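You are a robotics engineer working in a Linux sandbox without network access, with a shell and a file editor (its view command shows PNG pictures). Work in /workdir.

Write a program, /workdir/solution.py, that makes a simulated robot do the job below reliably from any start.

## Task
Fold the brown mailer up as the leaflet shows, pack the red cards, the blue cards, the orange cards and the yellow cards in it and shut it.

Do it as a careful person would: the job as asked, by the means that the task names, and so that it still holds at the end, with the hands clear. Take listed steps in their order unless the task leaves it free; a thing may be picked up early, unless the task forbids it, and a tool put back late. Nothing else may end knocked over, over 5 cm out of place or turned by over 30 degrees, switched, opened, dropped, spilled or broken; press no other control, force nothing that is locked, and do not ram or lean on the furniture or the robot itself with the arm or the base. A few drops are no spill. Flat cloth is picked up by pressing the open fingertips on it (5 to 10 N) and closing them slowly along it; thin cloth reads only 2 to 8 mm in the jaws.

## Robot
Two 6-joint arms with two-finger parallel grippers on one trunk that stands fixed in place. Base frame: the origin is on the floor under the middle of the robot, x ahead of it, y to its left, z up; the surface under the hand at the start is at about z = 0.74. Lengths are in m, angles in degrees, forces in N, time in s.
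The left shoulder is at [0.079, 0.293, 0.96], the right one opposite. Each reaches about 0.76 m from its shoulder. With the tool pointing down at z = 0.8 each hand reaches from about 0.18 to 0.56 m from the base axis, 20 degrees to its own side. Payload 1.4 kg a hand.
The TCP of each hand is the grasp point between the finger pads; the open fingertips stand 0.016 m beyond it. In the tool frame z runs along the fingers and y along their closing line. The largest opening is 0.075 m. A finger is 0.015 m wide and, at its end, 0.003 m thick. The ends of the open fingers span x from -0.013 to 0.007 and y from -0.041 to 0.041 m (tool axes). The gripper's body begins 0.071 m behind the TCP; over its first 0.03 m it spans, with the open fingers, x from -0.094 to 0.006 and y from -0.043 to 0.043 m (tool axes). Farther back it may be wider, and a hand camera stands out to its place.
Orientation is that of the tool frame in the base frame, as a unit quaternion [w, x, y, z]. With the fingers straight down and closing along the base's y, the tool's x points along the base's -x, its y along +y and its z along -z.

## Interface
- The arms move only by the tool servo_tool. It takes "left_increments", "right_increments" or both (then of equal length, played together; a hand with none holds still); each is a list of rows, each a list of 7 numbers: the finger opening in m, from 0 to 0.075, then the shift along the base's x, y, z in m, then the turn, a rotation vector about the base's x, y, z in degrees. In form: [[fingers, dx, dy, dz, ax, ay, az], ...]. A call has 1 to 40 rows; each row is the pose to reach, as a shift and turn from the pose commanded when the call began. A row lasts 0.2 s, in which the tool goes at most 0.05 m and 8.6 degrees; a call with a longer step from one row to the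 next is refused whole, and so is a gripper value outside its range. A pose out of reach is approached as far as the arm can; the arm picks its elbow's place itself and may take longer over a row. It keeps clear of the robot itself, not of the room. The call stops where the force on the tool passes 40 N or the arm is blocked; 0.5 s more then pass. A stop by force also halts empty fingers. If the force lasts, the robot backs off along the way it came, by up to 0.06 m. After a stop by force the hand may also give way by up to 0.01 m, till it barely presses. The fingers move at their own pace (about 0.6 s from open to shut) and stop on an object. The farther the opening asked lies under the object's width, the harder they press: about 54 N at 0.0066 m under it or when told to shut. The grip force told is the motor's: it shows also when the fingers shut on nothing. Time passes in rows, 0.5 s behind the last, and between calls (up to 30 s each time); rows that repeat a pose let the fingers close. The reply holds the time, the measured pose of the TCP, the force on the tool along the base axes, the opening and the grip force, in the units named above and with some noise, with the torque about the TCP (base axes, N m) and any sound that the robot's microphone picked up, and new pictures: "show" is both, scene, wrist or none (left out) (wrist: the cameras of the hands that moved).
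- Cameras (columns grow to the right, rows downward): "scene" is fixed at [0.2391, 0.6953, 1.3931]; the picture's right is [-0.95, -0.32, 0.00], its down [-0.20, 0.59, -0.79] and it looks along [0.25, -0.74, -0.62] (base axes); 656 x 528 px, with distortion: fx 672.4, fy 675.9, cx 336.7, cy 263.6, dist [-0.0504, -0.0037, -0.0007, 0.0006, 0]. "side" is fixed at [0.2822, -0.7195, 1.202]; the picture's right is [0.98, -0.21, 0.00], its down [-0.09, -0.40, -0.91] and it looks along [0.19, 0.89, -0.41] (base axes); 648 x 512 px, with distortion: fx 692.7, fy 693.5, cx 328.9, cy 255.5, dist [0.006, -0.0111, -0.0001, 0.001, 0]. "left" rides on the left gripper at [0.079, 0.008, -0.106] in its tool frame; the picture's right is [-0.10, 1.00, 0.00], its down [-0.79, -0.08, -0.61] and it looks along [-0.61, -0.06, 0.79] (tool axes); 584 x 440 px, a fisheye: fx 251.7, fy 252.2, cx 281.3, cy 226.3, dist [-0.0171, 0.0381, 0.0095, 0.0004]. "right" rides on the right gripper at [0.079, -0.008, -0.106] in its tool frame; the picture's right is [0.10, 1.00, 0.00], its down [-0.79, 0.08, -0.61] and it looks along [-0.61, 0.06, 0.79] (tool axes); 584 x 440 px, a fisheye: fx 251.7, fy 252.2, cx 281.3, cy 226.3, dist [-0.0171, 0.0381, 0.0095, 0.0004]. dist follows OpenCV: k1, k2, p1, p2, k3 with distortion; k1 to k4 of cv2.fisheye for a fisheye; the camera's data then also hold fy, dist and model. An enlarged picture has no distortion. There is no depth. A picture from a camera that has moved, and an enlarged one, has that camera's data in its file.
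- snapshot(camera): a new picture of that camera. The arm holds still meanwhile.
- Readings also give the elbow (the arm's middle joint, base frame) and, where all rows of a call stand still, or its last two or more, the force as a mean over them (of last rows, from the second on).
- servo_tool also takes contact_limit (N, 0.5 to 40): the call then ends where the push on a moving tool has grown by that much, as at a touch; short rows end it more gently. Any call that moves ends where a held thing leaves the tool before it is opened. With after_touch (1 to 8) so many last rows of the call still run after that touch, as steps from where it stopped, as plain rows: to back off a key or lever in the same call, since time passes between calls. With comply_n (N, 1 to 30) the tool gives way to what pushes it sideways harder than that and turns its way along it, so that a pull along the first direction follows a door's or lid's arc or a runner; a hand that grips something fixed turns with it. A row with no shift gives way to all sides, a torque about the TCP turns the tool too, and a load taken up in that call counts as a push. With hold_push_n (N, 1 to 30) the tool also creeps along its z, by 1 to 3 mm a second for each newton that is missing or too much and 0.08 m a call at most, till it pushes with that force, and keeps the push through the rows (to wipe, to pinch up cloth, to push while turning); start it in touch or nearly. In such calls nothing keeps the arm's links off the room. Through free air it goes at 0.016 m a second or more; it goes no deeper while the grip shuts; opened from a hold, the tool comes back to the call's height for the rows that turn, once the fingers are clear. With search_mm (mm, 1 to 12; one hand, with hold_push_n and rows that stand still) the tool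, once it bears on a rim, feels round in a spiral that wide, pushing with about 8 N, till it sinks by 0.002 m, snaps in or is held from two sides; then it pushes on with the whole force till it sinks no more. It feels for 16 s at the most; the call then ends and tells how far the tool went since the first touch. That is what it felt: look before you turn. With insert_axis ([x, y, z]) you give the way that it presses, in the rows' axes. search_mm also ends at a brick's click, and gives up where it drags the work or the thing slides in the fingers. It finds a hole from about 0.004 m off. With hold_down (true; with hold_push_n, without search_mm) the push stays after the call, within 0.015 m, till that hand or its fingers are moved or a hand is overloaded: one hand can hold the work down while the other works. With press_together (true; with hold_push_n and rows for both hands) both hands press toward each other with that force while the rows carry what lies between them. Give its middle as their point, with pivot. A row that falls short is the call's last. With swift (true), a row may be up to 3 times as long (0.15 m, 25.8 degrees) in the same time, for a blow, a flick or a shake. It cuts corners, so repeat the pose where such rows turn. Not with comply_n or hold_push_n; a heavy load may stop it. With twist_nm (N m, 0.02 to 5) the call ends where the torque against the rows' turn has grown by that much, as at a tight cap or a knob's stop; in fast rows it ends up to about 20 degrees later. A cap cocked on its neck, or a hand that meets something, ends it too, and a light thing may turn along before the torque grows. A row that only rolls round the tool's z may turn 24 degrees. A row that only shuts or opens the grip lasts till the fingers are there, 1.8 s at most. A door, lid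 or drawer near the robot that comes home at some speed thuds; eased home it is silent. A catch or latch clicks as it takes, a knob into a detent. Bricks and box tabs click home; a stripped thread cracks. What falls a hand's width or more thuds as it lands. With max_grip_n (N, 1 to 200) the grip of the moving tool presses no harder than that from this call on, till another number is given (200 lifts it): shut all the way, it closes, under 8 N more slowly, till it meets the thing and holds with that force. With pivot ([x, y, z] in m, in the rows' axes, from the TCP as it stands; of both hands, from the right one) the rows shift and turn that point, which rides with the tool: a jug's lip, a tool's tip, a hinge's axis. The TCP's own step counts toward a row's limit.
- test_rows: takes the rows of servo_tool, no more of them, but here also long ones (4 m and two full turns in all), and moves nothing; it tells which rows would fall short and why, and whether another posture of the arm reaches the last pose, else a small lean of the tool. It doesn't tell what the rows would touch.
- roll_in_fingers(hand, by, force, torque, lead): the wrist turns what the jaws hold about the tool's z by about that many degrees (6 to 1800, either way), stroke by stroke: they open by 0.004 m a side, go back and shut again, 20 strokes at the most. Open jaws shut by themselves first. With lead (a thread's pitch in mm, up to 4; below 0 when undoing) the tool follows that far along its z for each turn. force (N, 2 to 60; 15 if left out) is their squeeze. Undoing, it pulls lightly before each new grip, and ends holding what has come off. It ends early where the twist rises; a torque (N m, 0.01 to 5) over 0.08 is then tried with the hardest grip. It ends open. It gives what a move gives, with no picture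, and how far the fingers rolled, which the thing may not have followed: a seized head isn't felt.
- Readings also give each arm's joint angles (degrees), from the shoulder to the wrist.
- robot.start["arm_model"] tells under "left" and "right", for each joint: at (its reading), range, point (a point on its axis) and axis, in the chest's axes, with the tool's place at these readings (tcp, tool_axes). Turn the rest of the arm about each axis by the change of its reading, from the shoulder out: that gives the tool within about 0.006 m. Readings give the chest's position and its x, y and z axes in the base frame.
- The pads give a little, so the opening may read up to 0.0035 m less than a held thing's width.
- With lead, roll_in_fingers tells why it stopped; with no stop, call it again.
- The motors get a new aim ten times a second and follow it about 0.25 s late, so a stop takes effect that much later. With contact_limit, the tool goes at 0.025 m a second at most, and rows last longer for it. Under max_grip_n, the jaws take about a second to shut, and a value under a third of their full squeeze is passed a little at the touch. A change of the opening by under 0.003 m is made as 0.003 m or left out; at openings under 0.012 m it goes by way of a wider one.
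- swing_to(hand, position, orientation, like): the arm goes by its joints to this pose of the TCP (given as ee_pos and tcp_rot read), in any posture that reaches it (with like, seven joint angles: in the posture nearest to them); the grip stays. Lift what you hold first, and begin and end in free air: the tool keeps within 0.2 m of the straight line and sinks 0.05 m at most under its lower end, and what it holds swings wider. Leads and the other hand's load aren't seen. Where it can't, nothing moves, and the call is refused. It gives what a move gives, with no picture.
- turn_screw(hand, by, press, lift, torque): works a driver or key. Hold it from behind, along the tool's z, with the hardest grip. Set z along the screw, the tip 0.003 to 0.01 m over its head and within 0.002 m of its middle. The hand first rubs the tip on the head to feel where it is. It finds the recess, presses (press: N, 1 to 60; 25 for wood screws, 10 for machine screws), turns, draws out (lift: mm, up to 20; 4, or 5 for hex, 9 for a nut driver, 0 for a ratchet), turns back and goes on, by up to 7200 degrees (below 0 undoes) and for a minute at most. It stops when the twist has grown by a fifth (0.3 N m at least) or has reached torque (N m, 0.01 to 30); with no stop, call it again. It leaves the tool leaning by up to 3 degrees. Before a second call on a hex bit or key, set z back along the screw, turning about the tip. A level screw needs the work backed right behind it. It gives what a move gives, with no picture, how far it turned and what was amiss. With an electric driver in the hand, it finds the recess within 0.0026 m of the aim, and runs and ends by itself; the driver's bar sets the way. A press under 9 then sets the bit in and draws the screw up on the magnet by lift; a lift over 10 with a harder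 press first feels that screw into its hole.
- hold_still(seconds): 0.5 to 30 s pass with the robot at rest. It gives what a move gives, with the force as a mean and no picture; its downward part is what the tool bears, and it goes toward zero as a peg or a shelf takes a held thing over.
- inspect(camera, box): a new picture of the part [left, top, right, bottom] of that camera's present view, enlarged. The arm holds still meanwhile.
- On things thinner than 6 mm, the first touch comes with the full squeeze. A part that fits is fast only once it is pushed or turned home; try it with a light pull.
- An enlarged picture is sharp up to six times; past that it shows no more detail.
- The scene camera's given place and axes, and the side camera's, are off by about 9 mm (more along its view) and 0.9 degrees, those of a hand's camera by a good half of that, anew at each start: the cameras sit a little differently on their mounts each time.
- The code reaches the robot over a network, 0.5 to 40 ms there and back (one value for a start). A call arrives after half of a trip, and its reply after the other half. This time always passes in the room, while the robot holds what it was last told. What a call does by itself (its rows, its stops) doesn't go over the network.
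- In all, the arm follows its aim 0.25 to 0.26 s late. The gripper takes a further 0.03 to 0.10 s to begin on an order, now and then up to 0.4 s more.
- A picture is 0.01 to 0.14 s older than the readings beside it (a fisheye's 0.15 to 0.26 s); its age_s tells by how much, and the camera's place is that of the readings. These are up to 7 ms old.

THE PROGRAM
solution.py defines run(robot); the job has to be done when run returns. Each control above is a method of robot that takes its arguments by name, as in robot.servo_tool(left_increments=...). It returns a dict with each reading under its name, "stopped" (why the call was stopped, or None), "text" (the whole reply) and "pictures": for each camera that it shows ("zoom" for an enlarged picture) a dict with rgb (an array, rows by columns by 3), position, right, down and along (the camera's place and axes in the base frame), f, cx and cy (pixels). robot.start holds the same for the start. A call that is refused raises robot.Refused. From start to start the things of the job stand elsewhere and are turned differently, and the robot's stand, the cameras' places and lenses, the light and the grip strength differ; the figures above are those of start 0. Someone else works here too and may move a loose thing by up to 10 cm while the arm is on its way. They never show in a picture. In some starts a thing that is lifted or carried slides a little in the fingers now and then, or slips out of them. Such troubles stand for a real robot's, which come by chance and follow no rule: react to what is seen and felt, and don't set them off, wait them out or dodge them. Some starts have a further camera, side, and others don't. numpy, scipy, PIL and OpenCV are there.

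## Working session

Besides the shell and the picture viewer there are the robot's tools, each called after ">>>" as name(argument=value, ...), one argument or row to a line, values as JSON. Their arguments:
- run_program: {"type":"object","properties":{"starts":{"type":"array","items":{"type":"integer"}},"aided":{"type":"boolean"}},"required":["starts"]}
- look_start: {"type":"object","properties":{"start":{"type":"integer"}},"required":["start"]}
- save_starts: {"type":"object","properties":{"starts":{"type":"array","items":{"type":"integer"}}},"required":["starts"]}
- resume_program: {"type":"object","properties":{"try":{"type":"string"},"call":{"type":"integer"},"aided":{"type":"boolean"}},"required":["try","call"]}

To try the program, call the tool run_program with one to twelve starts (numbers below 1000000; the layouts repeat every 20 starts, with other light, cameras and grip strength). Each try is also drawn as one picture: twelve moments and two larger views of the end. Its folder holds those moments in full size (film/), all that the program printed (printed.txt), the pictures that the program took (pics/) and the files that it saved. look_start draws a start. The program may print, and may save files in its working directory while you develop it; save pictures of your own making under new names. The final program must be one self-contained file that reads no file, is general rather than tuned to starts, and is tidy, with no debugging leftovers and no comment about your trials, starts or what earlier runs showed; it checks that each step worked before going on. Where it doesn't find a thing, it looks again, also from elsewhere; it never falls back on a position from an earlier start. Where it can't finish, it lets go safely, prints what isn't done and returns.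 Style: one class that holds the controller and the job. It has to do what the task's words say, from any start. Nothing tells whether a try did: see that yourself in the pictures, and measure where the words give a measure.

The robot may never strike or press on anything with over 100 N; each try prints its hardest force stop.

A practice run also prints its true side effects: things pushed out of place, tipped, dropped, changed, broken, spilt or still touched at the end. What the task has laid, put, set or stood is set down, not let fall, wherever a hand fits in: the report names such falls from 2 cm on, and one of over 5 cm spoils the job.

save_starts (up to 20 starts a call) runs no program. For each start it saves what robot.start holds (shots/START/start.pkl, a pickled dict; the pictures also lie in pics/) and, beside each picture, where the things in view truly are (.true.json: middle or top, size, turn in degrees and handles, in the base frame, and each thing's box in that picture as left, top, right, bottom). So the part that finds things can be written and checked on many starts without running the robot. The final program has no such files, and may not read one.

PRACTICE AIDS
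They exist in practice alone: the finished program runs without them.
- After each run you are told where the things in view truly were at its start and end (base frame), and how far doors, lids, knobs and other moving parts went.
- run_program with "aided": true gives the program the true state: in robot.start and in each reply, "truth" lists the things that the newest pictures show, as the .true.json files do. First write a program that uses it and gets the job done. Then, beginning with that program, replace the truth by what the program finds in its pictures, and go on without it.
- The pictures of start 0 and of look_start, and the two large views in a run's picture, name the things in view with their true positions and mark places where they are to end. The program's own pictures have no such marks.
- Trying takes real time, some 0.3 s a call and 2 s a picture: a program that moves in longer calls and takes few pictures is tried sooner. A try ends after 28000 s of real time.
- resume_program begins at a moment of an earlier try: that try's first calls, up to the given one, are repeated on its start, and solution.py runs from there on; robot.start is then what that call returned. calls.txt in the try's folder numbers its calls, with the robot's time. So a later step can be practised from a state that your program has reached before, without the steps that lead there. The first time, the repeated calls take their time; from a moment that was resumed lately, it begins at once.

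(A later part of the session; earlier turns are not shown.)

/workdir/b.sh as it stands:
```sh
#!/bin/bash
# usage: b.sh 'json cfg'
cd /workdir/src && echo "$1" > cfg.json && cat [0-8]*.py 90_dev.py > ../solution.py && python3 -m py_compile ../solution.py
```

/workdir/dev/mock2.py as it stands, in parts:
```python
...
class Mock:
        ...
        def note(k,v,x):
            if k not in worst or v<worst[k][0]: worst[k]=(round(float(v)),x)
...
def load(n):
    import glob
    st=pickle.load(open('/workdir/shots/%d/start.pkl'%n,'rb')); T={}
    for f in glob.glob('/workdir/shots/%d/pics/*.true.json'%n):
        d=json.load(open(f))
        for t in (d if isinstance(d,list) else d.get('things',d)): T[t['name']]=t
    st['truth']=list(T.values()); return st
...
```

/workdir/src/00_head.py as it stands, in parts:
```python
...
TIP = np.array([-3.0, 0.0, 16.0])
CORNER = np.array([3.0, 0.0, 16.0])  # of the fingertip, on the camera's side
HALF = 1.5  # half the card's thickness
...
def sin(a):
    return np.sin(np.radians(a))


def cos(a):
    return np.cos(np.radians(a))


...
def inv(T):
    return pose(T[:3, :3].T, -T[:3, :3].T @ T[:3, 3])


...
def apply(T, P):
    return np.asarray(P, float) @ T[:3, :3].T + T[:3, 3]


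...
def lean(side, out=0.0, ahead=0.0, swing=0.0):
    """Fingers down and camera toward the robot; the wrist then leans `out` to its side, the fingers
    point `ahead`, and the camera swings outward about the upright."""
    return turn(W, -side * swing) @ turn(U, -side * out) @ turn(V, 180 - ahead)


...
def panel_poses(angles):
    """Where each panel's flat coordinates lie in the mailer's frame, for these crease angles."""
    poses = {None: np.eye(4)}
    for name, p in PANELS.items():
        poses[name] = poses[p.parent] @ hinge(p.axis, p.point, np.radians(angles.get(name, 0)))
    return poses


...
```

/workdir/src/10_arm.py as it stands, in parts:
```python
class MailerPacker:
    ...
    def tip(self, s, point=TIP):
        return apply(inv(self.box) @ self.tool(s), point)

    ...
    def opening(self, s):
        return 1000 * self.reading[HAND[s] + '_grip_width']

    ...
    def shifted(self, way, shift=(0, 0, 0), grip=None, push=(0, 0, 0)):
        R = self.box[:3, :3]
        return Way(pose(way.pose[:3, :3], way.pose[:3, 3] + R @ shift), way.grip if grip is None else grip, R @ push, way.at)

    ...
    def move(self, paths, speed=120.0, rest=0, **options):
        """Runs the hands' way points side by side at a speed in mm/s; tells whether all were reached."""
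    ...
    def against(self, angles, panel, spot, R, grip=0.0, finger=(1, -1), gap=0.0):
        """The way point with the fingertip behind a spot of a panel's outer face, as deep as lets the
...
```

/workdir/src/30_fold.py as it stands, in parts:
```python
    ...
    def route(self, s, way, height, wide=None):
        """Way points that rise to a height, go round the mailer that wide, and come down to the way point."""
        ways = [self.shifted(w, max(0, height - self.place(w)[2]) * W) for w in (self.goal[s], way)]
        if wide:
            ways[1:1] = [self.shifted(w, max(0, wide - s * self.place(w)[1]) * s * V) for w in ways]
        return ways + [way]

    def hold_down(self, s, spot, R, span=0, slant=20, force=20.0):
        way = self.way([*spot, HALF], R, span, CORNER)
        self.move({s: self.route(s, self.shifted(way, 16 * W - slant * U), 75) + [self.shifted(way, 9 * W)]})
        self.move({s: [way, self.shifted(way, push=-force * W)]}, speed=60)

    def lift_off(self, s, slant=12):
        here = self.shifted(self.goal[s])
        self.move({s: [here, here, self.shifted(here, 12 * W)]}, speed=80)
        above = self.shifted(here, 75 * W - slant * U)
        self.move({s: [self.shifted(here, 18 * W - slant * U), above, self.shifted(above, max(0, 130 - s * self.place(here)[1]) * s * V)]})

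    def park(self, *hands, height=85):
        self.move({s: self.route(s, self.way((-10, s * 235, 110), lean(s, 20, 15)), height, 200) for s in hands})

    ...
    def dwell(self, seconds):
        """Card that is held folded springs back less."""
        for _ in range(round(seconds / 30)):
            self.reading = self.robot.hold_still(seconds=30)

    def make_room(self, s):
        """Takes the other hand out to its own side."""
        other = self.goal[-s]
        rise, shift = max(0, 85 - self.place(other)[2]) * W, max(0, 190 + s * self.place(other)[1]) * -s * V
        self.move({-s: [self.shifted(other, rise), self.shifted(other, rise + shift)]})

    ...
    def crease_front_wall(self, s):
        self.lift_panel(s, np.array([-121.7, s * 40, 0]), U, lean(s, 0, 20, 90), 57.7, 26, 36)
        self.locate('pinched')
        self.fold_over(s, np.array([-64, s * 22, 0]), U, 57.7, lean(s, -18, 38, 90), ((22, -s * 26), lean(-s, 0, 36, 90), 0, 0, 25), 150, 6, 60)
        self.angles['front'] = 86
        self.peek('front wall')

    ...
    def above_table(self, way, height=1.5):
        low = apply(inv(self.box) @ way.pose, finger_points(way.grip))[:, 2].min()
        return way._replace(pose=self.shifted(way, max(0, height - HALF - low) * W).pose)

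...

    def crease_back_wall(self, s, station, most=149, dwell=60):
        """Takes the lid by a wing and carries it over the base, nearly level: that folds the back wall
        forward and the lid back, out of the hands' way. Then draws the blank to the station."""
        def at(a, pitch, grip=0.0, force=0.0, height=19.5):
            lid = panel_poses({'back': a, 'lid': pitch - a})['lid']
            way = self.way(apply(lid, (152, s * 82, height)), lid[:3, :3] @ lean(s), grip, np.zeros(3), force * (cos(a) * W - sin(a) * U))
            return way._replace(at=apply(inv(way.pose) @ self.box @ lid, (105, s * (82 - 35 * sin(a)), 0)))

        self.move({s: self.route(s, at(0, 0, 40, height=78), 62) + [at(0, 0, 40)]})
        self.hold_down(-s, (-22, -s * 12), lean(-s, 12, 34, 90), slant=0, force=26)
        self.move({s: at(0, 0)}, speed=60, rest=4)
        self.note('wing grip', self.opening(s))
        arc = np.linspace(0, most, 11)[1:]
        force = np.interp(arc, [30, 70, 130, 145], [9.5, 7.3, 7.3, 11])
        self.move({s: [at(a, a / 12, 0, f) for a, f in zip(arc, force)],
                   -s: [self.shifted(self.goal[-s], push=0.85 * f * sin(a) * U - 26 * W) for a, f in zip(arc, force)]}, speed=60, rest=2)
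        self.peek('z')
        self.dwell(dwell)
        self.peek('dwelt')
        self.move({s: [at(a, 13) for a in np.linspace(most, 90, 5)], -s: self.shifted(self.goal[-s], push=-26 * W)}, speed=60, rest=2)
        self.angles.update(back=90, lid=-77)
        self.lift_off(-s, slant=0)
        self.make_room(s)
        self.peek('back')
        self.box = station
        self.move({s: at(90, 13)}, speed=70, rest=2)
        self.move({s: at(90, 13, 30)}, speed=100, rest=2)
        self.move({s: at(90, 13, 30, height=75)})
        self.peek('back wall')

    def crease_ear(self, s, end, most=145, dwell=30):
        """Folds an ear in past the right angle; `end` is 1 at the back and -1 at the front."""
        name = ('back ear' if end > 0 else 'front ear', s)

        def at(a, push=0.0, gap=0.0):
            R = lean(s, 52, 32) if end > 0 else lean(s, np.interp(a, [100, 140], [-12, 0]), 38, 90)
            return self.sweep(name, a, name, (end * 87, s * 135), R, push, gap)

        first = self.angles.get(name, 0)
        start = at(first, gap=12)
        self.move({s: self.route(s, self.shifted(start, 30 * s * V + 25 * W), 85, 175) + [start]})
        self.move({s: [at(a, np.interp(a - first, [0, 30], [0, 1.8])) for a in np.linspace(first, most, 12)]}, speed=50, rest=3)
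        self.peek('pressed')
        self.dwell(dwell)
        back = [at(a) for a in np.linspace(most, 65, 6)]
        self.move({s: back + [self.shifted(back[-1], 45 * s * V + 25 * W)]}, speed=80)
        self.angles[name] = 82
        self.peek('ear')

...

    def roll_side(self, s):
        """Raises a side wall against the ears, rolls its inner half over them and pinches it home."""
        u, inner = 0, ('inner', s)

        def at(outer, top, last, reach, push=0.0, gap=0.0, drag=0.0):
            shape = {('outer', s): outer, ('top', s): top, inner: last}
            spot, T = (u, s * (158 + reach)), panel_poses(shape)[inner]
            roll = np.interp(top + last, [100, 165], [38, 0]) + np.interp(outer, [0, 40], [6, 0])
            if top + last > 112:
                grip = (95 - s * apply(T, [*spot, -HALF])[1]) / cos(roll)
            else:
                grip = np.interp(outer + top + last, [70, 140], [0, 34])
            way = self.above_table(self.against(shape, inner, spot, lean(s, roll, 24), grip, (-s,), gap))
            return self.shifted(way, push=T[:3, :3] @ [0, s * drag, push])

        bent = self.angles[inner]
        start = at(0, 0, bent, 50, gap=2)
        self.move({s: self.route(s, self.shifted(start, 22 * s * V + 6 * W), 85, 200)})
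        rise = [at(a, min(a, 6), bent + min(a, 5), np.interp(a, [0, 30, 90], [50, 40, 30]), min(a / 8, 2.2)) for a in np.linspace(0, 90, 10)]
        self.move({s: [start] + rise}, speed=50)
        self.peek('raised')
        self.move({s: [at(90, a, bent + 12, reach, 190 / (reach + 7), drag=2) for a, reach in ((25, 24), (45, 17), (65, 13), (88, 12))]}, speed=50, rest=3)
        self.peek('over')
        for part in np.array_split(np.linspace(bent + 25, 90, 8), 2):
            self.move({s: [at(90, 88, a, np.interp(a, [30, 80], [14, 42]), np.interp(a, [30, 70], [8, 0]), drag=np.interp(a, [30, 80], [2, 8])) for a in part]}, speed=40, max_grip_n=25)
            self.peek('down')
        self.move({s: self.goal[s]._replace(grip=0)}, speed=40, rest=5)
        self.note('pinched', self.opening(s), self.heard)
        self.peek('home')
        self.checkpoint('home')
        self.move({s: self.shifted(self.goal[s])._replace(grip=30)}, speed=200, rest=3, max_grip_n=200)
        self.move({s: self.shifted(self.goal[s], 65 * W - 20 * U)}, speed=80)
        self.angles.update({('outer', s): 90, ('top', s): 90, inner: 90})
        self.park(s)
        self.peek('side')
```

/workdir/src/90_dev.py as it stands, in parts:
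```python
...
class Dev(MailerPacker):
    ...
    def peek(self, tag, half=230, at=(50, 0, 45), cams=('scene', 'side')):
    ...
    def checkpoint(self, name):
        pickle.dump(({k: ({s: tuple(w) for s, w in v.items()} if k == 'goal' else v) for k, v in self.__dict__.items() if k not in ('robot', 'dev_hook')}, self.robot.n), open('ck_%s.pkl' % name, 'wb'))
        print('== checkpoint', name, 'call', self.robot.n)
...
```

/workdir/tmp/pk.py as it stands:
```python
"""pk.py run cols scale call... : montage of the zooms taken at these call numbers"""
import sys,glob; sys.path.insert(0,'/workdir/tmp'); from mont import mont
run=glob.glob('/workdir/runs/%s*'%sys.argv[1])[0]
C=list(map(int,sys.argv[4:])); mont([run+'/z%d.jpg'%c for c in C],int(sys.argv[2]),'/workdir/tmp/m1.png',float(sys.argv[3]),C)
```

>>> resume_program(
  try="048_start14",
  call=205,
  aided=true,
)

```text
start 14: the program ran to its end; ended at 731 s after 23 calls; force stops 0; side effects: mailer is still touched; picture: runs/050_start14/film.png
truly, at the start (base frame, m): brown mailer middle [0.387, -0.012, 0.741], turned -91.0 degrees; red cards middle [0.493, 0.213, 0.749], turned 0.0 degrees; brown mailer inside top [0.391, -0.012, 0.743], turned -91.0 degrees; blue cards middle [0.595, -0.2, 0.749], turned 2.0 degrees; orange cards middle [0.585, 0.191, 0.749], turned 10.0 degrees; yellow cards middle [0.673, -0.243, 0.749], turned -17.0 degrees; pink ticket roll middle [0.288, -0.433, 0.755], turned -65.0 degrees; pink ticket roll middle [0.36, -0.432, 0.755], turned -15.0 degrees; pink ticket roll middle [0.422, -0.388, 0.755], turned 10.0 degrees; pink ticket roll middle [0.284, -0.36, 0.755], turned -90.0 degrees; pink ticket roll middle [0.356, -0.358, 0.755],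 turned -40.0 degrees; peg stand middle [0.547, -0.39, 0.767], turned -90.0 degrees; brown mailer right inner wall middle [0.384, -0.198, 0.741], turned to 0.0 degrees (shut 90.0, open 0.0); brown mailer left inner wall middle [0.391, 0.175, 0.741], turned to 0.0 degrees (shut 90.0, open 0.0); brown mailer right wall top middle [0.385, -0.167, 0.741], turned to 0.0 degrees (shut 90.0, open 0.0); brown mailer left wall top middle [0.39, 0.143, 0.741], turned to 0.0 degrees (shut 90.0, open 0.0)
truly, at the end (base frame, m): brown mailer middle [0.395, 0.006, 0.741], turned -90.0 degrees; red cards middle [0.493, 0.213, 0.749], turned 0.0 degrees; brown mailer inside top [0.399, 0.006, 0.743], turned -90.0 degrees; blue cards middle [0.595, -0.2, 0.749], turned 2.0 degrees; orange cards middle [0.585, 0.191, 0.749], turned 10.0 degrees; yellow cards middle [0.673, -0.243, 0.749], turned -17.0 degrees; brown mailer left front ear middle [0.358, 0.097, 0.772], turned to 88.4 degrees (shut 90.0, open 0.0); brown mailer front wall middle [0.328, 0.006, 0.77], turned to 84.8 degrees (shut 90.0, open 0.0); brown mailer left back ear middle [0.437, 0.098, 0.774], turned to 84.5 degrees (shut 90.0, open 0.0); brown mailer left outer wall middle [0.396, 0.128, 0.742], turned to 0.0 degrees (shut 90.0, open 0.0); brown mailer back wall middle [0.464, 0.005, 0.77], turned to 79.3 degrees (shut 90.0, open 0.0); brown mailer left wall top middle [0.396, 0.16, 0.742], turned to 0.5 degrees (shut 90.0, open 0.0); brown mailer right inner wall middle [0.394, -0.115, 0.822], turned to 12.9 degrees (shut 90.0, open 0.0); brown mailer right wall top middle [0.394, -0.123, 0.791], turned to 39.9 degrees (shut 90.0, open 0.0); brown mailer right front ear middle [0.356, -0.084, 0.772], turned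 to 89.6 degrees (shut 90.0, open 0.0); brown mailer right back ear middle [0.435, -0.087, 0.774], turned to 85.6 degrees (shut 90.0, open 0.0)
truly, parts that move: brown mailer right inner wall turns from 90 (shut) to 0 (open) degrees: 0 at the start, 0 to 20.6 on the way, 12.9 at the end; brown mailer left inner wall turns from 90 (shut) to 0 (open) degrees: 0 at the start, 0 to 8.3 on the way, 8.3 at the end; brown mailer right wall top turns from 90 (shut) to 0 (open) degrees: 0 at the start, 0 to 72.7 on the way, 39.9 at the end; brown mailer left wall top turns from 90 (shut) to 0 (open) degrees: 0 at the start, 0 to 0.5 on the way, 0.5 at the end; brown mailer left front ear turns from 90 (shut) to 0 (open) degrees: 88.4 at the start, 88.4 to 88.4 on the way, 88.4 at the end; brown mailer front wall turns from 90 (shut) to 0 (open) degrees: 86.9 at the start, 84.7 to 86.9 on the way, 84.8 at the end; brown mailer left back ear turns from 90 (shut) to 0 (open) degrees: 84.5 at the start, 84.5 to 84.5 on the way, 84.5 at the end; brown mailer right front ear turns from 90 (shut) to 0 (open) degrees: 89.6 at the start, 89.6 to 135 on the way, 89.6 at the end
#209 t716 raised: back 79 beL 84 beR 90 feL 88 feR 90 front 87 iR 18 oR 90 tR 6 off [ 0. -0.  0.] -0.1 tilt 0
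#212 t719 over: back 79 beL 84 beR 96 feL 88 feR 115 front 86 iR 13 oR 91 tR 50 off [ 0.  -0.1  0. ] -0.1 tilt 0
#215 t721 down: back 79 beL 84 beR 105 feL 88 feR 135 front 85 iR 10 oR 93 tR 68 off [ 0.  -0.1  0. ] -0.1 tilt 0
#218 t722 down: back 80 beL 84 beR 105 feL 88 feR 134 front 85 iR 20 oR 93 tR 67 off [ 0.  -0.1  0. ] -0.0 tilt 0
pinched 0.0 []
#221 t725 home: back 80 beL 84 beR 106 feL 88 feR 131 front 85 iR 20 oR 93 tR 70 off [0.  0.1 0. ] -0.0 tilt 0
== checkpoint home call 221
#226 t731 side: back 79 beL 84 beR 86 feL 88 feR 90 front 85 iR 13 tR 40 off [ 0.1 -6.1  0. ] 0.0 tilt 0
#228 t731 locate: back 79 beL 84 beR 86 feL 88 feR 90 front 85 iR 13 tR 40 off [ 0.1 -6.1  0. ] 0.0 tilt 0
== checkpoint rolled call 228
```

```bash
cd /workdir; python3 tmp/pk.py 050 3 0.62 208 211 214 209 212 215
```

```text
(no output)
```

View /workdir/tmp/m1.png

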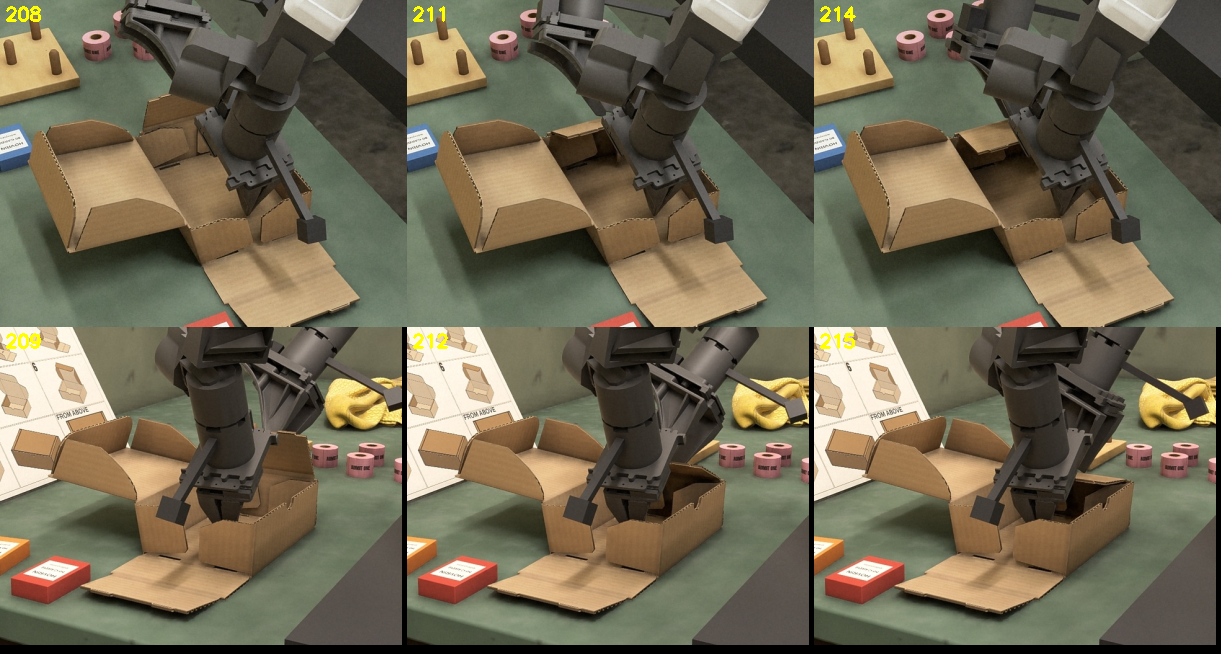

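```bash
cd /workdir; python3 - <<'E'
import cv2,numpy as np
ims=[cv2.imread('runs/050_start14/z%d.jpg'%c) for c in (212,215,221,211,214,220)]
out=[]
for i,im in enumerate(ims):
    c=im[150:350,350:590] if i<3 else im[110:310,150:390]
    c=(255*(c/255.)**0.6).astype(np.uint8); out.append(cv2.resize(c,None,fx=1.9,fy=1.9,interpolation=cv2.INTER_CUBIC))
cv2.imwrite('tmp/m1.png',np.vstack([np.hstack(out[:3]),np.hstack(out[3:])]))
E
```

```text
(no output)
```

View /workdir/tmp/m1.png

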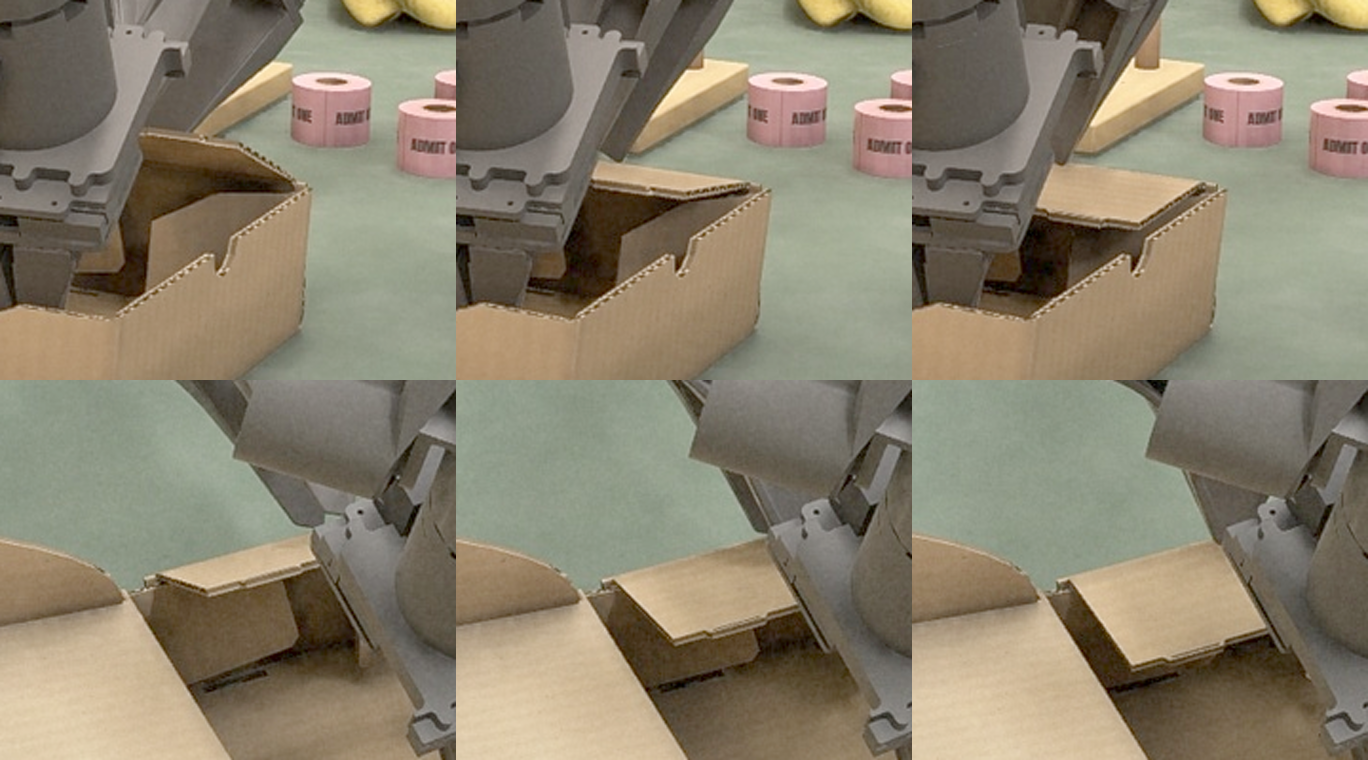

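```bash
cd /workdir; python3 - <<'E'
p='src/30_fold.py'; s=open(p).read()
a=s.index("    def roll_side(self")
new='''    def roll_side(self, s):
        """Raises a side wall against the ears, rolls its inner half over them and pinches it home."""
        inner = ('inner', s)

        def rise(a, gap=0.0):
            shape = {('outer', s): a, ('top', s): min(a, 6), inner: self.angles[inner] + min(a, 5)}
            spot, R = (0, s * np.interp(a, [0, 30], [208, 196])), lean(s, np.interp(a, [0, 40], [44, 38]), 24)
            way = self.above_table(self.against(shape, inner, spot, R, np.interp(a, [50, 90], [0, 32]), (-s,), gap))
            return self.shifted(way, push=min(a / 8, 2.2) * panel_poses(shape)[inner][:3, 2])

        def at(v, w, roll, inward, down):
            grip = max(95 - v, 0) / cos(roll) if w < 70 else 32
            return self.way((0, s * v, w), lean(s, roll, 24), grip, TIP - s * V * grip / 2, -s * inward * V - down * W)

        self.move({s: self.route(s, self.shifted(rise(0, 2), 22 * s * V + 6 * W), 85, 200)})
        self.move({s: [rise(0, 2)] + [rise(a) for a in np.linspace(0, 90, 10)]}, speed=50)
        self.peek('raised')
        self.move({s: [at(79, 90, 38, 3.5, 2.5), at(71, 78, 38, 3.2, 5.5)]}, speed=40)
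        self.note(self.tip(s, TIP - s * V * self.opening(s) / 2), self.load(s))
        self.peek('over')
        self.move({s: [at(69, 66, 38, 2.5, 8), at(69, 50, 30, 2.2, 10)]}, speed=40, rest=2)
        self.note(self.tip(s, TIP - s * V * self.opening(s) / 2), self.load(s))
        self.peek('over')
        self.move({s: [at(69, 38, 18, 2.2, 8.5), at(69, 26, 8, 2.2, 6), at(69, 14, 0, 2, 4)]}, speed=40, max_grip_n=40)
        self.note(self.tip(s, TIP - s * V * self.opening(s) / 2), self.load(s))
        self.peek('down')
        self.move({s: [at(v, 12, 0, 0, 3) for v in (76, 82, 86)]}, speed=30)
        self.peek('down')
        self.move({s: self.goal[s]._replace(grip=0)}, speed=40, rest=5)
        self.note('pinched', self.opening(s), self.heard)
        self.peek('home')
        self.checkpoint('home')
        self.move({s: self.shifted(self.goal[s])._replace(grip=30)}, speed=200, rest=3, max_grip_n=200)
        self.move({s: self.shifted(self.goal[s], 65 * W - 20 * U)}, speed=80)
        self.angles.update({('outer', s): 90, ('top', s): 90, inner: 90})
        self.park(s)
        self.peek('side')
'''
open(p,'w').write(s[:a]+new)
E
./b.sh "$(cat src/cfg.json)"; python3 dev/mock2.py 14
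```

```text
dry run done: 13 calls 32 s
```

>>> resume_program(
  try="048_start14",
  call=205,
  aided=true,
)

```text
start 14: the program ran to its end; ended at 731 s after 26 calls; force stops 0; side effects: mailer is still touched; picture: runs/051_start14/film.png
truly, at the start (base frame, m): brown mailer middle [0.387, -0.012, 0.741], turned -91.0 degrees; red cards middle [0.493, 0.213, 0.749], turned 0.0 degrees; brown mailer inside top [0.391, -0.012, 0.743], turned -91.0 degrees; blue cards middle [0.595, -0.2, 0.749], turned 2.0 degrees; orange cards middle [0.585, 0.191, 0.749], turned 10.0 degrees; yellow cards middle [0.673, -0.243, 0.749], turned -17.0 degrees; pink ticket roll middle [0.288, -0.433, 0.755], turned -65.0 degrees; pink ticket roll middle [0.36, -0.432, 0.755], turned -15.0 degrees; pink ticket roll middle [0.422, -0.388, 0.755], turned 10.0 degrees; pink ticket roll middle [0.284, -0.36, 0.755], turned -90.0 degrees; pink ticket roll middle [0.356, -0.358, 0.755], turned -40.0 degrees; peg stand middle [0.547, -0.39, 0.767], turned -90.0 degrees; brown mailer right inner wall middle [0.384, -0.198, 0.741], turned to 0.0 degrees (shut 90.0, open 0.0); brown mailer left inner wall middle [0.391, 0.175, 0.741], turned to 0.0 degrees (shut 90.0, open 0.0); brown mailer right wall top middle [0.385, -0.167, 0.741], turned to 0.0 degrees (shut 90.0, open 0.0); brown mailer left wall top middle [0.39, 0.143, 0.741], turned to 0.0 degrees (shut 90.0, open 0.0)
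truly, at the end (base frame, m): brown mailer middle [0.395, 0.006, 0.741], turned -91.0 degrees; red cards middle [0.493, 0.213, 0.749], turned 0.0 degrees; brown mailer inside top [0.399, 0.005, 0.743], turned -91.0 degrees; blue cards middle [0.595, -0.2, 0.749], turned 2.0 degrees; orange cards middle [0.585, 0.191, 0.749], turned 10.0 degrees; yellow cards middle [0.673, -0.243, 0.749], turned -17.0 degrees; brown mailer left front ear middle [0.358, 0.097, 0.772], turned to 88.4 degrees (shut 90.0, open 0.0); brown mailer front wall middle [0.328, 0.006, 0.77], turned to 84.8 degrees (shut 90.0, open 0.0); brown mailer left back ear middle [0.437, 0.098, 0.774], turned to 84.5 degrees (shut 90.0, open 0.0); brown mailer left outer wall middle [0.396, 0.128, 0.742], turned to 0.0 degrees (shut 90.0, open 0.0); brown mailer back wall middle [0.464, 0.005, 0.77], turned to 79.3 degrees (shut 90.0, open 0.0); brown mailer left wall top middle [0.396, 0.16, 0.742], turned to 0.5 degrees (shut 90.0, open 0.0); brown mailer right inner wall middle [0.393, -0.114, 0.822], turned to 13.2 degrees (shut 90.0, open 0.0); brown mailer right wall top middle [0.393, -0.123, 0.791], turned to 41.4 degrees (shut 90.0, open 0.0); brown mailer right front ear middle [0.355, -0.084, 0.772], turned to 89.8 degrees (shut 90.0, open 0.0); brown mailer right back ear middle [0.435, -0.087, 0.774], turned to 85.6 degrees (shut 90.0, open 0.0)
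truly, parts that move: brown mailer right inner wall turns from 90 (shut) to 0 (open) degrees: 0 at the start, 0 to 27.9 on the way, 13.2 at the end; brown mailer left inner wall turns from 90 (shut) to 0 (open) degrees: 0 at the start, 0 to 8.3 on the way, 8.3 at the end; brown mailer right wall top turns from 90 (shut) to 0 (open) degrees: 0 at the start, 0 to 75.7 on the way, 41.4 at the end; brown mailer left wall top turns from 90 (shut) to 0 (open) degrees: 0 at the start, 0 to 0.5 on the way, 0.5 at the end; brown mailer left front ear turns from 90 (shut) to 0 (open) degrees: 88.4 at the start, 88.4 to 88.4 on the way, 88.4 at the end; brown mailer front wall turns from 90 (shut) to 0 (open) degrees: 86.9 at the start, 84.8 to 86.9 on the way, 84.8 at the end; brown mailer left back ear turns from 90 (shut) to 0 (open) degrees: 84.5 at the start, 84.5 to 84.5 on the way, 84.5 at the end; brown mailer right front ear turns from 90 (shut) to 0 (open) degrees: 89.6 at the start, 89.6 to 150 on the way, 89.8 at the end
#209 t716 raised: back 79 beL 84 beR 89 feL 88 feR 90 front 87 iR 21 oR 88 tR 8 off [0. 0. 0.] -0.1 tilt 0
[ -2.8 -66.8  86.7] [  2.8   5.7 -10.5]
#212 t717 over: back 79 beL 84 beR 92 feL 88 feR 100 front 87 iR 28 oR 91 tR 22 off [ 0. -0.  0.] -0.1 tilt 0
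[ -4.9 -58.3  75.8] [  8.4  11.4 -26.7]
#215 t720 over: back 79 beL 84 beR 111 feL 88 feR 150 front 85 iR 10 oR 94 tR 70 off [ 0. -0.  0.] -0.1 tilt 0
[ 46.7 -50.7  64.8] [  3.6   5.7 -20.1]
#218 t722 down: back 80 beL 84 beR 111 feL 88 front 85 iR 14 oR 93 tR 70 wR 103 off [0. 0. 0.] -0.0 tilt 0
#221 t723 down: back 80 beL 84 beR 111 feL 88 front 85 iR 15 oR 93 tR 71 wR 103 off [ 0.  -0.1  0. ] -0.0 tilt 0
pinched 0.0 []
#224 t725 home: back 81 beL 84 beR 112 feL 88 front 85 iR 14 oR 93 tR 73 wR 103 off [0.  0.1 0. ] -0.0 tilt 0
== checkpoint home call 224
#229 t731 side: back 79 beL 84 beR 86 feL 88 feR 90 front 85 iR 13 tR 41 off [-0.3 -6.2  0. ] -0.1 tilt 0
#231 t731 locate: back 79 beL 84 beR 86 feL 88 feR 90 front 85 iR 13 tR 41 off [-0.3 -6.2  0. ] -0.1 tilt 0
== checkpoint rolled call 231
```

```bash
cd /workdir; python3 - <<'E'
p='src/30_fold.py'; s=open(p).read()
a=s.index("    def roll_side(self"); b=s.index("        self.move({s: self.goal[s]._replace(grip=0)}, speed=40, rest=5)")
new='''    def roll_side(self, s):
        """Raises a side wall against the ears, rolls its inner half over them and pinches it home."""
        inner = ('inner', s)

        def behind(outer, top, inward=0.0, down=0.0, gap=0.0):
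            shape = {('outer', s): outer, ('top', s): top, inner: self.angles[inner] + min(outer, 5)}
            spot, R = (0, s * np.interp(outer, [0, 30, 70], [208, 196, 175])), lean(s, np.interp(outer, [0, 40], [44, 38]), 24)
            way = self.above_table(self.against(shape, inner, spot, R, np.interp(outer, [60, 90], [0, 48]), (-s,), gap))
            return self.shifted(way, push=-s * inward * V - down * W)

        def astride(v, w, roll, span, inward, down):
            grip = span / cos(roll)
            return self.way((0, s * v, w), lean(s, roll, 24), grip, TIP - s * V * grip / 2, -s * inward * V - down * W)

        self.move({s: self.route(s, self.shifted(behind(0, 0, gap=2), 22 * s * V + 6 * W), 85, 200)})
        rise = [behind(a, min(a, 6), min(a / 8, 2.3) * sin(a), -min(a / 8, 2.3) * cos(a)) for a in np.linspace(0, 90, 10)]
        self.move({s: [behind(0, 0, gap=2)] + rise}, speed=50)
        self.note(self.tip(s, TIP - s * V * self.opening(s) / 2), self.load(s))
        self.peek('raised')
        for part in (((15, 6, 3), (30, 4.5, 6.5)), ((50, 2, 8.5), (70, 0.8, 9)), ((90, 0.8, 9.5),)):
            self.move({s: [behind(90, *stage) for stage in part]}, speed=40, rest=1)
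            self.note(self.tip(s, TIP - s * V * self.opening(s) / 2), self.load(s))
            self.peek('over')
        self.move({s: [astride(69, 50, 28, 27, 1.5, 9.5), astride(69, 38, 18, 26, 2, 8.5)]}, speed=40, max_grip_n=40)
        self.note(self.tip(s, TIP - s * V * self.opening(s) / 2), self.load(s))
        self.peek('down')
        self.move({s: [astride(69, 26, 8, 26, 2, 6), astride(69, 14, 0, 26, 2, 4)]}, speed=40)
        self.note(self.tip(s, TIP - s * V * self.opening(s) / 2), self.load(s))
        self.peek('down')
        self.move({s: [astride(v, 12, 0, 95 - v, 0, 3) for v in (76, 82, 86)]}, speed=30)
        self.peek('down')
'''
open(p,'w').write(s[:a]+new+s[b:])
E
./b.sh "$(cat src/cfg.json)"; python3 dev/mock2.py 14
```

```text
dry run done: 15 calls 33 s
```

>>> resume_program(
  try="048_start14",
  call=205,
  aided=true,
)

```text
start 14: the program ran to its end; ended at 736 s after 33 calls; force stops 0; side effects: none; picture: runs/052_start14/film.png
truly, at the start (base frame, m): brown mailer middle [0.387, -0.012, 0.741], turned -91.0 degrees; red cards middle [0.493, 0.213, 0.749], turned 0.0 degrees; brown mailer inside top [0.391, -0.012, 0.743], turned -91.0 degrees; blue cards middle [0.595, -0.2, 0.749], turned 2.0 degrees; orange cards middle [0.585, 0.191, 0.749], turned 10.0 degrees; yellow cards middle [0.673, -0.243, 0.749], turned -17.0 degrees; pink ticket roll middle [0.288, -0.433, 0.755], turned -65.0 degrees; pink ticket roll middle [0.36, -0.432, 0.755], turned -15.0 degrees; pink ticket roll middle [0.422, -0.388, 0.755], turned 10.0 degrees; pink ticket roll middle [0.284, -0.36, 0.755], turned -90.0 degrees; pink ticket roll middle [0.356, -0.358, 0.755], turned -40.0 degrees; peg stand middle [0.547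, -0.39, 0.767], turned -90.0 degrees; brown mailer right inner wall middle [0.384, -0.198, 0.741], turned to 0.0 degrees (shut 90.0, open 0.0); brown mailer left inner wall middle [0.391, 0.175, 0.741], turned to 0.0 degrees (shut 90.0, open 0.0); brown mailer right wall top middle [0.385, -0.167, 0.741], turned to 0.0 degrees (shut 90.0, open 0.0); brown mailer left wall top middle [0.39, 0.143, 0.741], turned to 0.0 degrees (shut 90.0, open 0.0)
truly, at the end (base frame, m): brown mailer middle [0.393, 0.004, 0.741], turned -94.0 degrees; red cards middle [0.493, 0.213, 0.749], turned 0.0 degrees; brown mailer inside top [0.397, 0.003, 0.743], turned -94.0 degrees; blue cards middle [0.595, -0.2, 0.749], turned 2.0 degrees; orange cards middle [0.585, 0.191, 0.749], turned 10.0 degrees; yellow cards middle [0.673, -0.243, 0.749], turned -17.0 degrees; brown mailer left front ear middle [0.362, 0.097, 0.771], turned to 88.1 degrees (shut 90.0, open 0.0); brown mailer front wall middle [0.328, 0.008, 0.77], turned to 86.7 degrees (shut 90.0, open 0.0); brown mailer left back ear middle [0.441, 0.093, 0.774], turned to 84.2 degrees (shut 90.0, open 0.0); brown mailer left outer wall middle [0.402, 0.126, 0.742], turned to 0.6 degrees (shut 90.0, open 0.0); brown mailer back wall middle [0.463, -0.001, 0.77], turned to 79.1 degrees (shut 90.0, open 0.0); brown mailer left wall top middle [0.404, 0.158, 0.742], turned to 0.5 degrees (shut 90.0, open 0.0); brown mailer right front ear middle [0.35, -0.084, 0.771], turned to 89.3 degrees (shut 90.0, open 0.0); brown mailer right wall top middle [0.384, -0.126, 0.79], turned to 33.3 degrees (shut 90.0, open 0.0); brown mailer right back ear middle [0.428, -0.091, 0.774], turned to 85.6 degrees (shut 90.0, open 0.0); brown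 mailer right inner wall middle [0.386, -0.101, 0.807], turned to 68.5 degrees (shut 90.0, open 0.0)
truly, parts that move: brown mailer right inner wall turns from 90 (shut) to 0 (open) degrees: 0 at the start, 0 to 119.7 on the way, 68.5 at the end; brown mailer left inner wall turns from 90 (shut) to 0 (open) degrees: 0 at the start, 0 to 8.3 on the way, 8.3 at the end; brown mailer right wall top turns from 90 (shut) to 0 (open) degrees: 0 at the start, 0 to 67.2 on the way, 33.3 at the end; brown mailer left wall top turns from 90 (shut) to 0 (open) degrees: 0 at the start, 0 to 0.5 on the way, 0.5 at the end; brown mailer left front ear turns from 90 (shut) to 0 (open) degrees: 88.4 at the start, 88.1 to 88.4 on the way, 88.1 at the end; brown mailer front wall turns from 90 (shut) to 0 (open) degrees: 86.9 at the start, 86.7 to 86.9 on the way, 86.7 at the end; brown mailer left back ear turns from 90 (shut) to 0 (open) degrees: 84.5 at the start, 84.2 to 84.5 on the way, 84.2 at the end; brown mailer right front ear turns from 90 (shut) to 0 (open) degrees: 89.6 at the start, 89.3 to 90.2 on the way, 89.3 at the end
[  1.7 -86.2  89.2] [ 0.2  1.6 -1.1]
#209 t715 raised: back 79 beL 84 beR 90 feL 88 feR 90 front 87 iR 18 oR 90 tR 6 off [ 0.  -0.1  0. ] -0.1 tilt 0
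[ -1.3 -76.5  81.5] [-0.5  2.4 -5.7]
#212 t716 over: back 79 beL 84 beR 91 feL 88 feR 90 front 87 iR 30 oR 90 tR 17 off [ 0.  -0.1  0. ] -0.1 tilt 0
[ -2.2 -73.5  61.4] [-0.2  0.8 -8.7]
#215 t718 over: back 79 beL 84 beR 90 feL 88 feR 90 front 87 iR 33 oR 85 tR 67 off [ 0.  -0.1  0. ] -0.1 tilt 0
[ -2.4 -70.4  51.8] [-1.1 -1.1 -7.4]
#218 t719 over: back 80 beL 84 beR 94 feL 88 feR 90 front 87 iR 64 oR 90 tR 61 off [ 0.  -0.1  0. ] -0.1 tilt 0
[-10.3 -67.7  29.9] [-0.5 -0.2 -4.7]
#221 t722 down: back 81 beL 84 beR 89 feL 88 feR 90 front 87 iR 96 oR 89 tR 57 off [0. 0. 0.] -0.1 tilt 0
[ -7.9 -66.8   9.9] [ 0.7  1.2 -2.8]
#224 t724 down: back 82 beL 84 beR 89 feL 88 feR 90 front 87 iR 107 oR 89 tR 56 off [ 0.  -0.1  0. ] -0.1 tilt 0
NOTE 225 ['stopped in row 4 (right hand): the held thing left the tool; the commanded pose is now the measured one']
#228 t727 down: back 83 beL 84 beR 90 feL 88 feR 90 front 87 iR 119 oR 90 tR 60 off [-1.  -0.7  0. ] 0.5 tilt 0
pinched 8.6 []
#231 t729 home: back 83 beL 84 beR 90 feL 88 feR 90 front 87 iR 119 oR 90 tR 60 off [-1.2 -1.6  0. ] 0.7 tilt 0
== checkpoint home call 231
#236 t736 side: back 79 beL 84 beR 86 feL 88 feR 89 front 87 iR 68 tR 33 off [-2.2 -7.1  0. ] -3.6 tilt 0
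#238 t736 locate: back 79 beL 84 beR 86 feL 88 feR 89 front 87 iR 68 tR 33 off [-2.2 -7.1  0. ] -3.6 tilt 0
== checkpoint rolled call 238
```

```bash
cd /workdir; python3 - <<'E'
p='src/30_fold.py'; s=open(p).read()
a=s.index("    def crease_back_wall(self"); b=s.index("    def crease_ear(self")
new='''    def crease_back_wall(self, s, station, most=160):
        """Takes the lid by a wing and carries it over the base, nearly level: that folds the back wall
        forward and the lid back, out of the hands' way. Then draws the blank to the station."""
        def at(a, pitch, grip=0.0, force=0.0, height=19.5):
            lid = panel_poses({'back': a, 'lid': pitch - a})['lid']
            way = self.way(apply(lid, (148, s * 82, height)), lid[:3, :3] @ lean(s), grip, np.zeros(3), force * (cos(a) * W - sin(a) * U))
            return way._replace(at=apply(inv(way.pose) @ self.box @ lid, (105, s * (82 - 35 * sin(a)), 0)))

        def reached():
            u, _, w = self.tip(s, apply(inv(at(0, 0).pose) @ self.box, (122.3, s * 82, 0)))
            return np.degrees(np.arctan2(w, u - 64))

        R = lean(-s, 12, 34, 90)
        self.move({s: self.route(s, at(0, 0, 40, height=78), 62) + [at(0, 0, 40)]})
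        self.hold_down(-s, (-22, -s * 12), R, slant=0, force=26)
        self.move({s: at(0, 0)}, speed=60, rest=4)
        self.note('wing grip', self.opening(s))
        arc = np.linspace(0, 140, 10)[1:]
        force = np.interp(arc, [30, 70], [9.5, 7.3])
        self.move({s: [at(a, a / 7, 0, f) for a, f in zip(arc, force)],
                   -s: [self.shifted(self.goal[-s], push=0.85 * f * sin(a) * U - 26 * W) for a, f in zip(arc, force)]}, speed=60, rest=2)
        self.note(reached())
        self.peek('z')
        free, top = self.shifted(self.goal[-s]), self.way((28, -s * 30, 46), R, 0, CORNER)
        self.move({-s: [free, self.shifted(free, 60 * W - 5 * U), self.shifted(top, 14 * W), top]}, speed=80)
        for force in range(6, 27, 3):
            a = min(most, reached() + 8)
            lid = panel_poses({'back': a, 'lid': 22 - a})['lid']
            self.move({s: at(a, 22, 0, 6), -s: self.way(apply(lid, (131, -s * 30, HALF)), R, 0, CORNER, -force * W)}, speed=40, rest=3)
            self.note(force, reached())
            self.peek('press', cams=('side',))
            if reached() > most - 4:
                break
        self.dwell(30)
        self.peek('dwelt')
        self.lift_off(-s, slant=10)
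        self.make_room(s)
        self.move({s: [at(a, 15) for a in np.linspace(most, 92, 5)]}, speed=60, rest=2)
        self.angles.update(back=88, lid=-75)
        self.peek('back')
        self.box = station
        self.move({s: at(92, 15)}, speed=70, rest=2)
        self.move({s: at(92, 15, 30)}, speed=100, rest=2)
        self.move({s: at(92, 15, 30, height=75)})
        self.peek('back wall')

'''
s=s[:a]+new+s[b:]
s=s.replace("0, 0, 25), 150, 6, 60)","0, 0, 25), 152, 7, 30)").replace("most=145, dwell=30","most=138, dwell=30")
open(p,'w').write(s)
E
./b.sh '{"resume":["044_start14","wings"],"before":["j.box=pose(np.eye(3),[294,10,741.5]);j.angles.update({\"flap\":104,(\"wing\",1):100,(\"wing\",-1):100})"],"steps":["j.crease_back_wall(LEFT,pose(np.eye(3),[395,10,741.5]))","j.locate()","@back","j.crease_front_wall(LEFT)","j.locate()","@front","j.lift_side(LEFT)","j.lift_side(RIGHT)","j.locate()","@inner"]}'; python3 dev/mock2.py 14
```

```text
dry run done: 47 calls 110 s!! 14 call 5 ['crease_back_wall:507'] {'body left': (23, ('20/21', 0))}
!! 14 call 6 ['crease_back_wall:512'] {'arms': (7, ('5/13', (5, 8, 'held')))}
!! 14 call 7 ['crease_back_wall:516'] {'body left': (12, ('6/7', 0))}
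!! 14 call 8 ['crease_back_wall:516'] {'body left': (3, ('1/5', 0))}
!! 14 call 11 ['crease_back_wall:523', 'lift_off:340'] {'arms': (4, ('3/9', (17, 8)))}
!! 14 call 13 ['crease_back_wall:525'] {'body left': (22, ('0/12', 0))}
!! 14 call 15 ['crease_back_wall:530'] {'card left': (2, ('0/3', ('lid', (4, -15, 16))))}
!! 14 call 19 ['crease_front_wall:430', 'lift_panel:414', '<genexpr>:414', 'pinch_up:364'] {'body left': (24, ('7/8', 10))}
!! 14 call 29 ['crease_front_wall:432', 'fold_over:398'] {'arms': (19, ('0/11', (6, 8, 'held')))}
```

```bash
cd /workdir; python3 - <<'E'
p='src/30_fold.py'; s=open(p).read()
s=s.replace("at(a, a / 7, 0, f)","at(a, a / 12, 0, f)").replace("'lid': 22 - a","'lid': 12 - a").replace("at(a, 22, 0, 6)","at(a, 12, 0, 6)").replace("at(a, 15) for a","at(a, 12) for a").replace("at(92, 15","at(92, 12")
s=s.replace("self.way((28, -s * 30, 46), R, 0, CORNER)","self.way((28, -s * 50, 44), R, 0, CORNER)").replace("(131, -s * 30, HALF)","(131, -s * 50, HALF)")
s=s.replace("self.shifted(free, 60 * W - 5 * U), self.shifted(top, 14 * W), top]","self.shifted(free, 55 * W - 5 * U - 35 * s * V), self.shifted(top, 14 * W), top]")
s=s.replace("""        self.lift_off(-s, slant=10)
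        self.make_room(s)
        self.move({s: [at(a, 12) for a in np.linspace(most, 92, 5)]}, speed=60, rest=2)
""","""        self.move({-s: [self.shifted(self.goal[-s]), self.shifted(top, 14 * W), self.shifted(top, 50 * W - 50 * U)]}, speed=80)
        self.make_room(s)
        self.move({s: [at(a, 12) for a in np.linspace(most, 92, 5)]}, speed=60, rest=2)
""")
open(p,'w').write(s)
E
./b.sh "$(cat src/cfg.json)"; python3 dev/mock2.py 14
```

```text
dry run done: 46 calls 109 s!! 14 call 6 ['crease_back_wall:512'] {'arms': (17, ('3/14', (5, 8)))}
!! 14 call 14 ['crease_back_wall:530'] {'card left': (1, ('0/3', ('lid', (-9, -15, 16))))}
!! 14 call 18 ['crease_front_wall:430', 'lift_panel:414', '<genexpr>:414', 'pinch_up:364'] {'body left': (24, ('7/8', 10))}
!! 14 call 28 ['crease_front_wall:432', 'fold_over:398'] {'arms': (19, ('0/11', (6, 8, 'held')))}
```

```bash
cd /workdir; sed -i 's/self.hold_down(-s, (-22, -s \* 12), R, slant=0, force=26)/self.hold_down(-s, (-22, -s * 21), R, slant=0, force=26)/; s/((22, -s \* 26), lean(-s, 0, 36, 90)/((23, -s * 30), lean(-s, -2, 36, 90)/' src/30_fold.py; ./b.sh "$(cat src/cfg.json)"; python3 dev/mock2.py 14
```

```text
dry run done: 46 calls 109 s!! 14 call 14 ['crease_back_wall:530'] {'card left': (1, ('0/3', ('lid', (-9, -15, 16))))}
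!! 14 call 18 ['crease_front_wall:430', 'lift_panel:414', '<genexpr>:414', 'pinch_up:364'] {'body left': (24, ('7/8', 10))}
!! 14 call 28 ['crease_front_wall:432', 'fold_over:398'] {'arms': (20, ('0/11', (6, 8, 'held')))}
```

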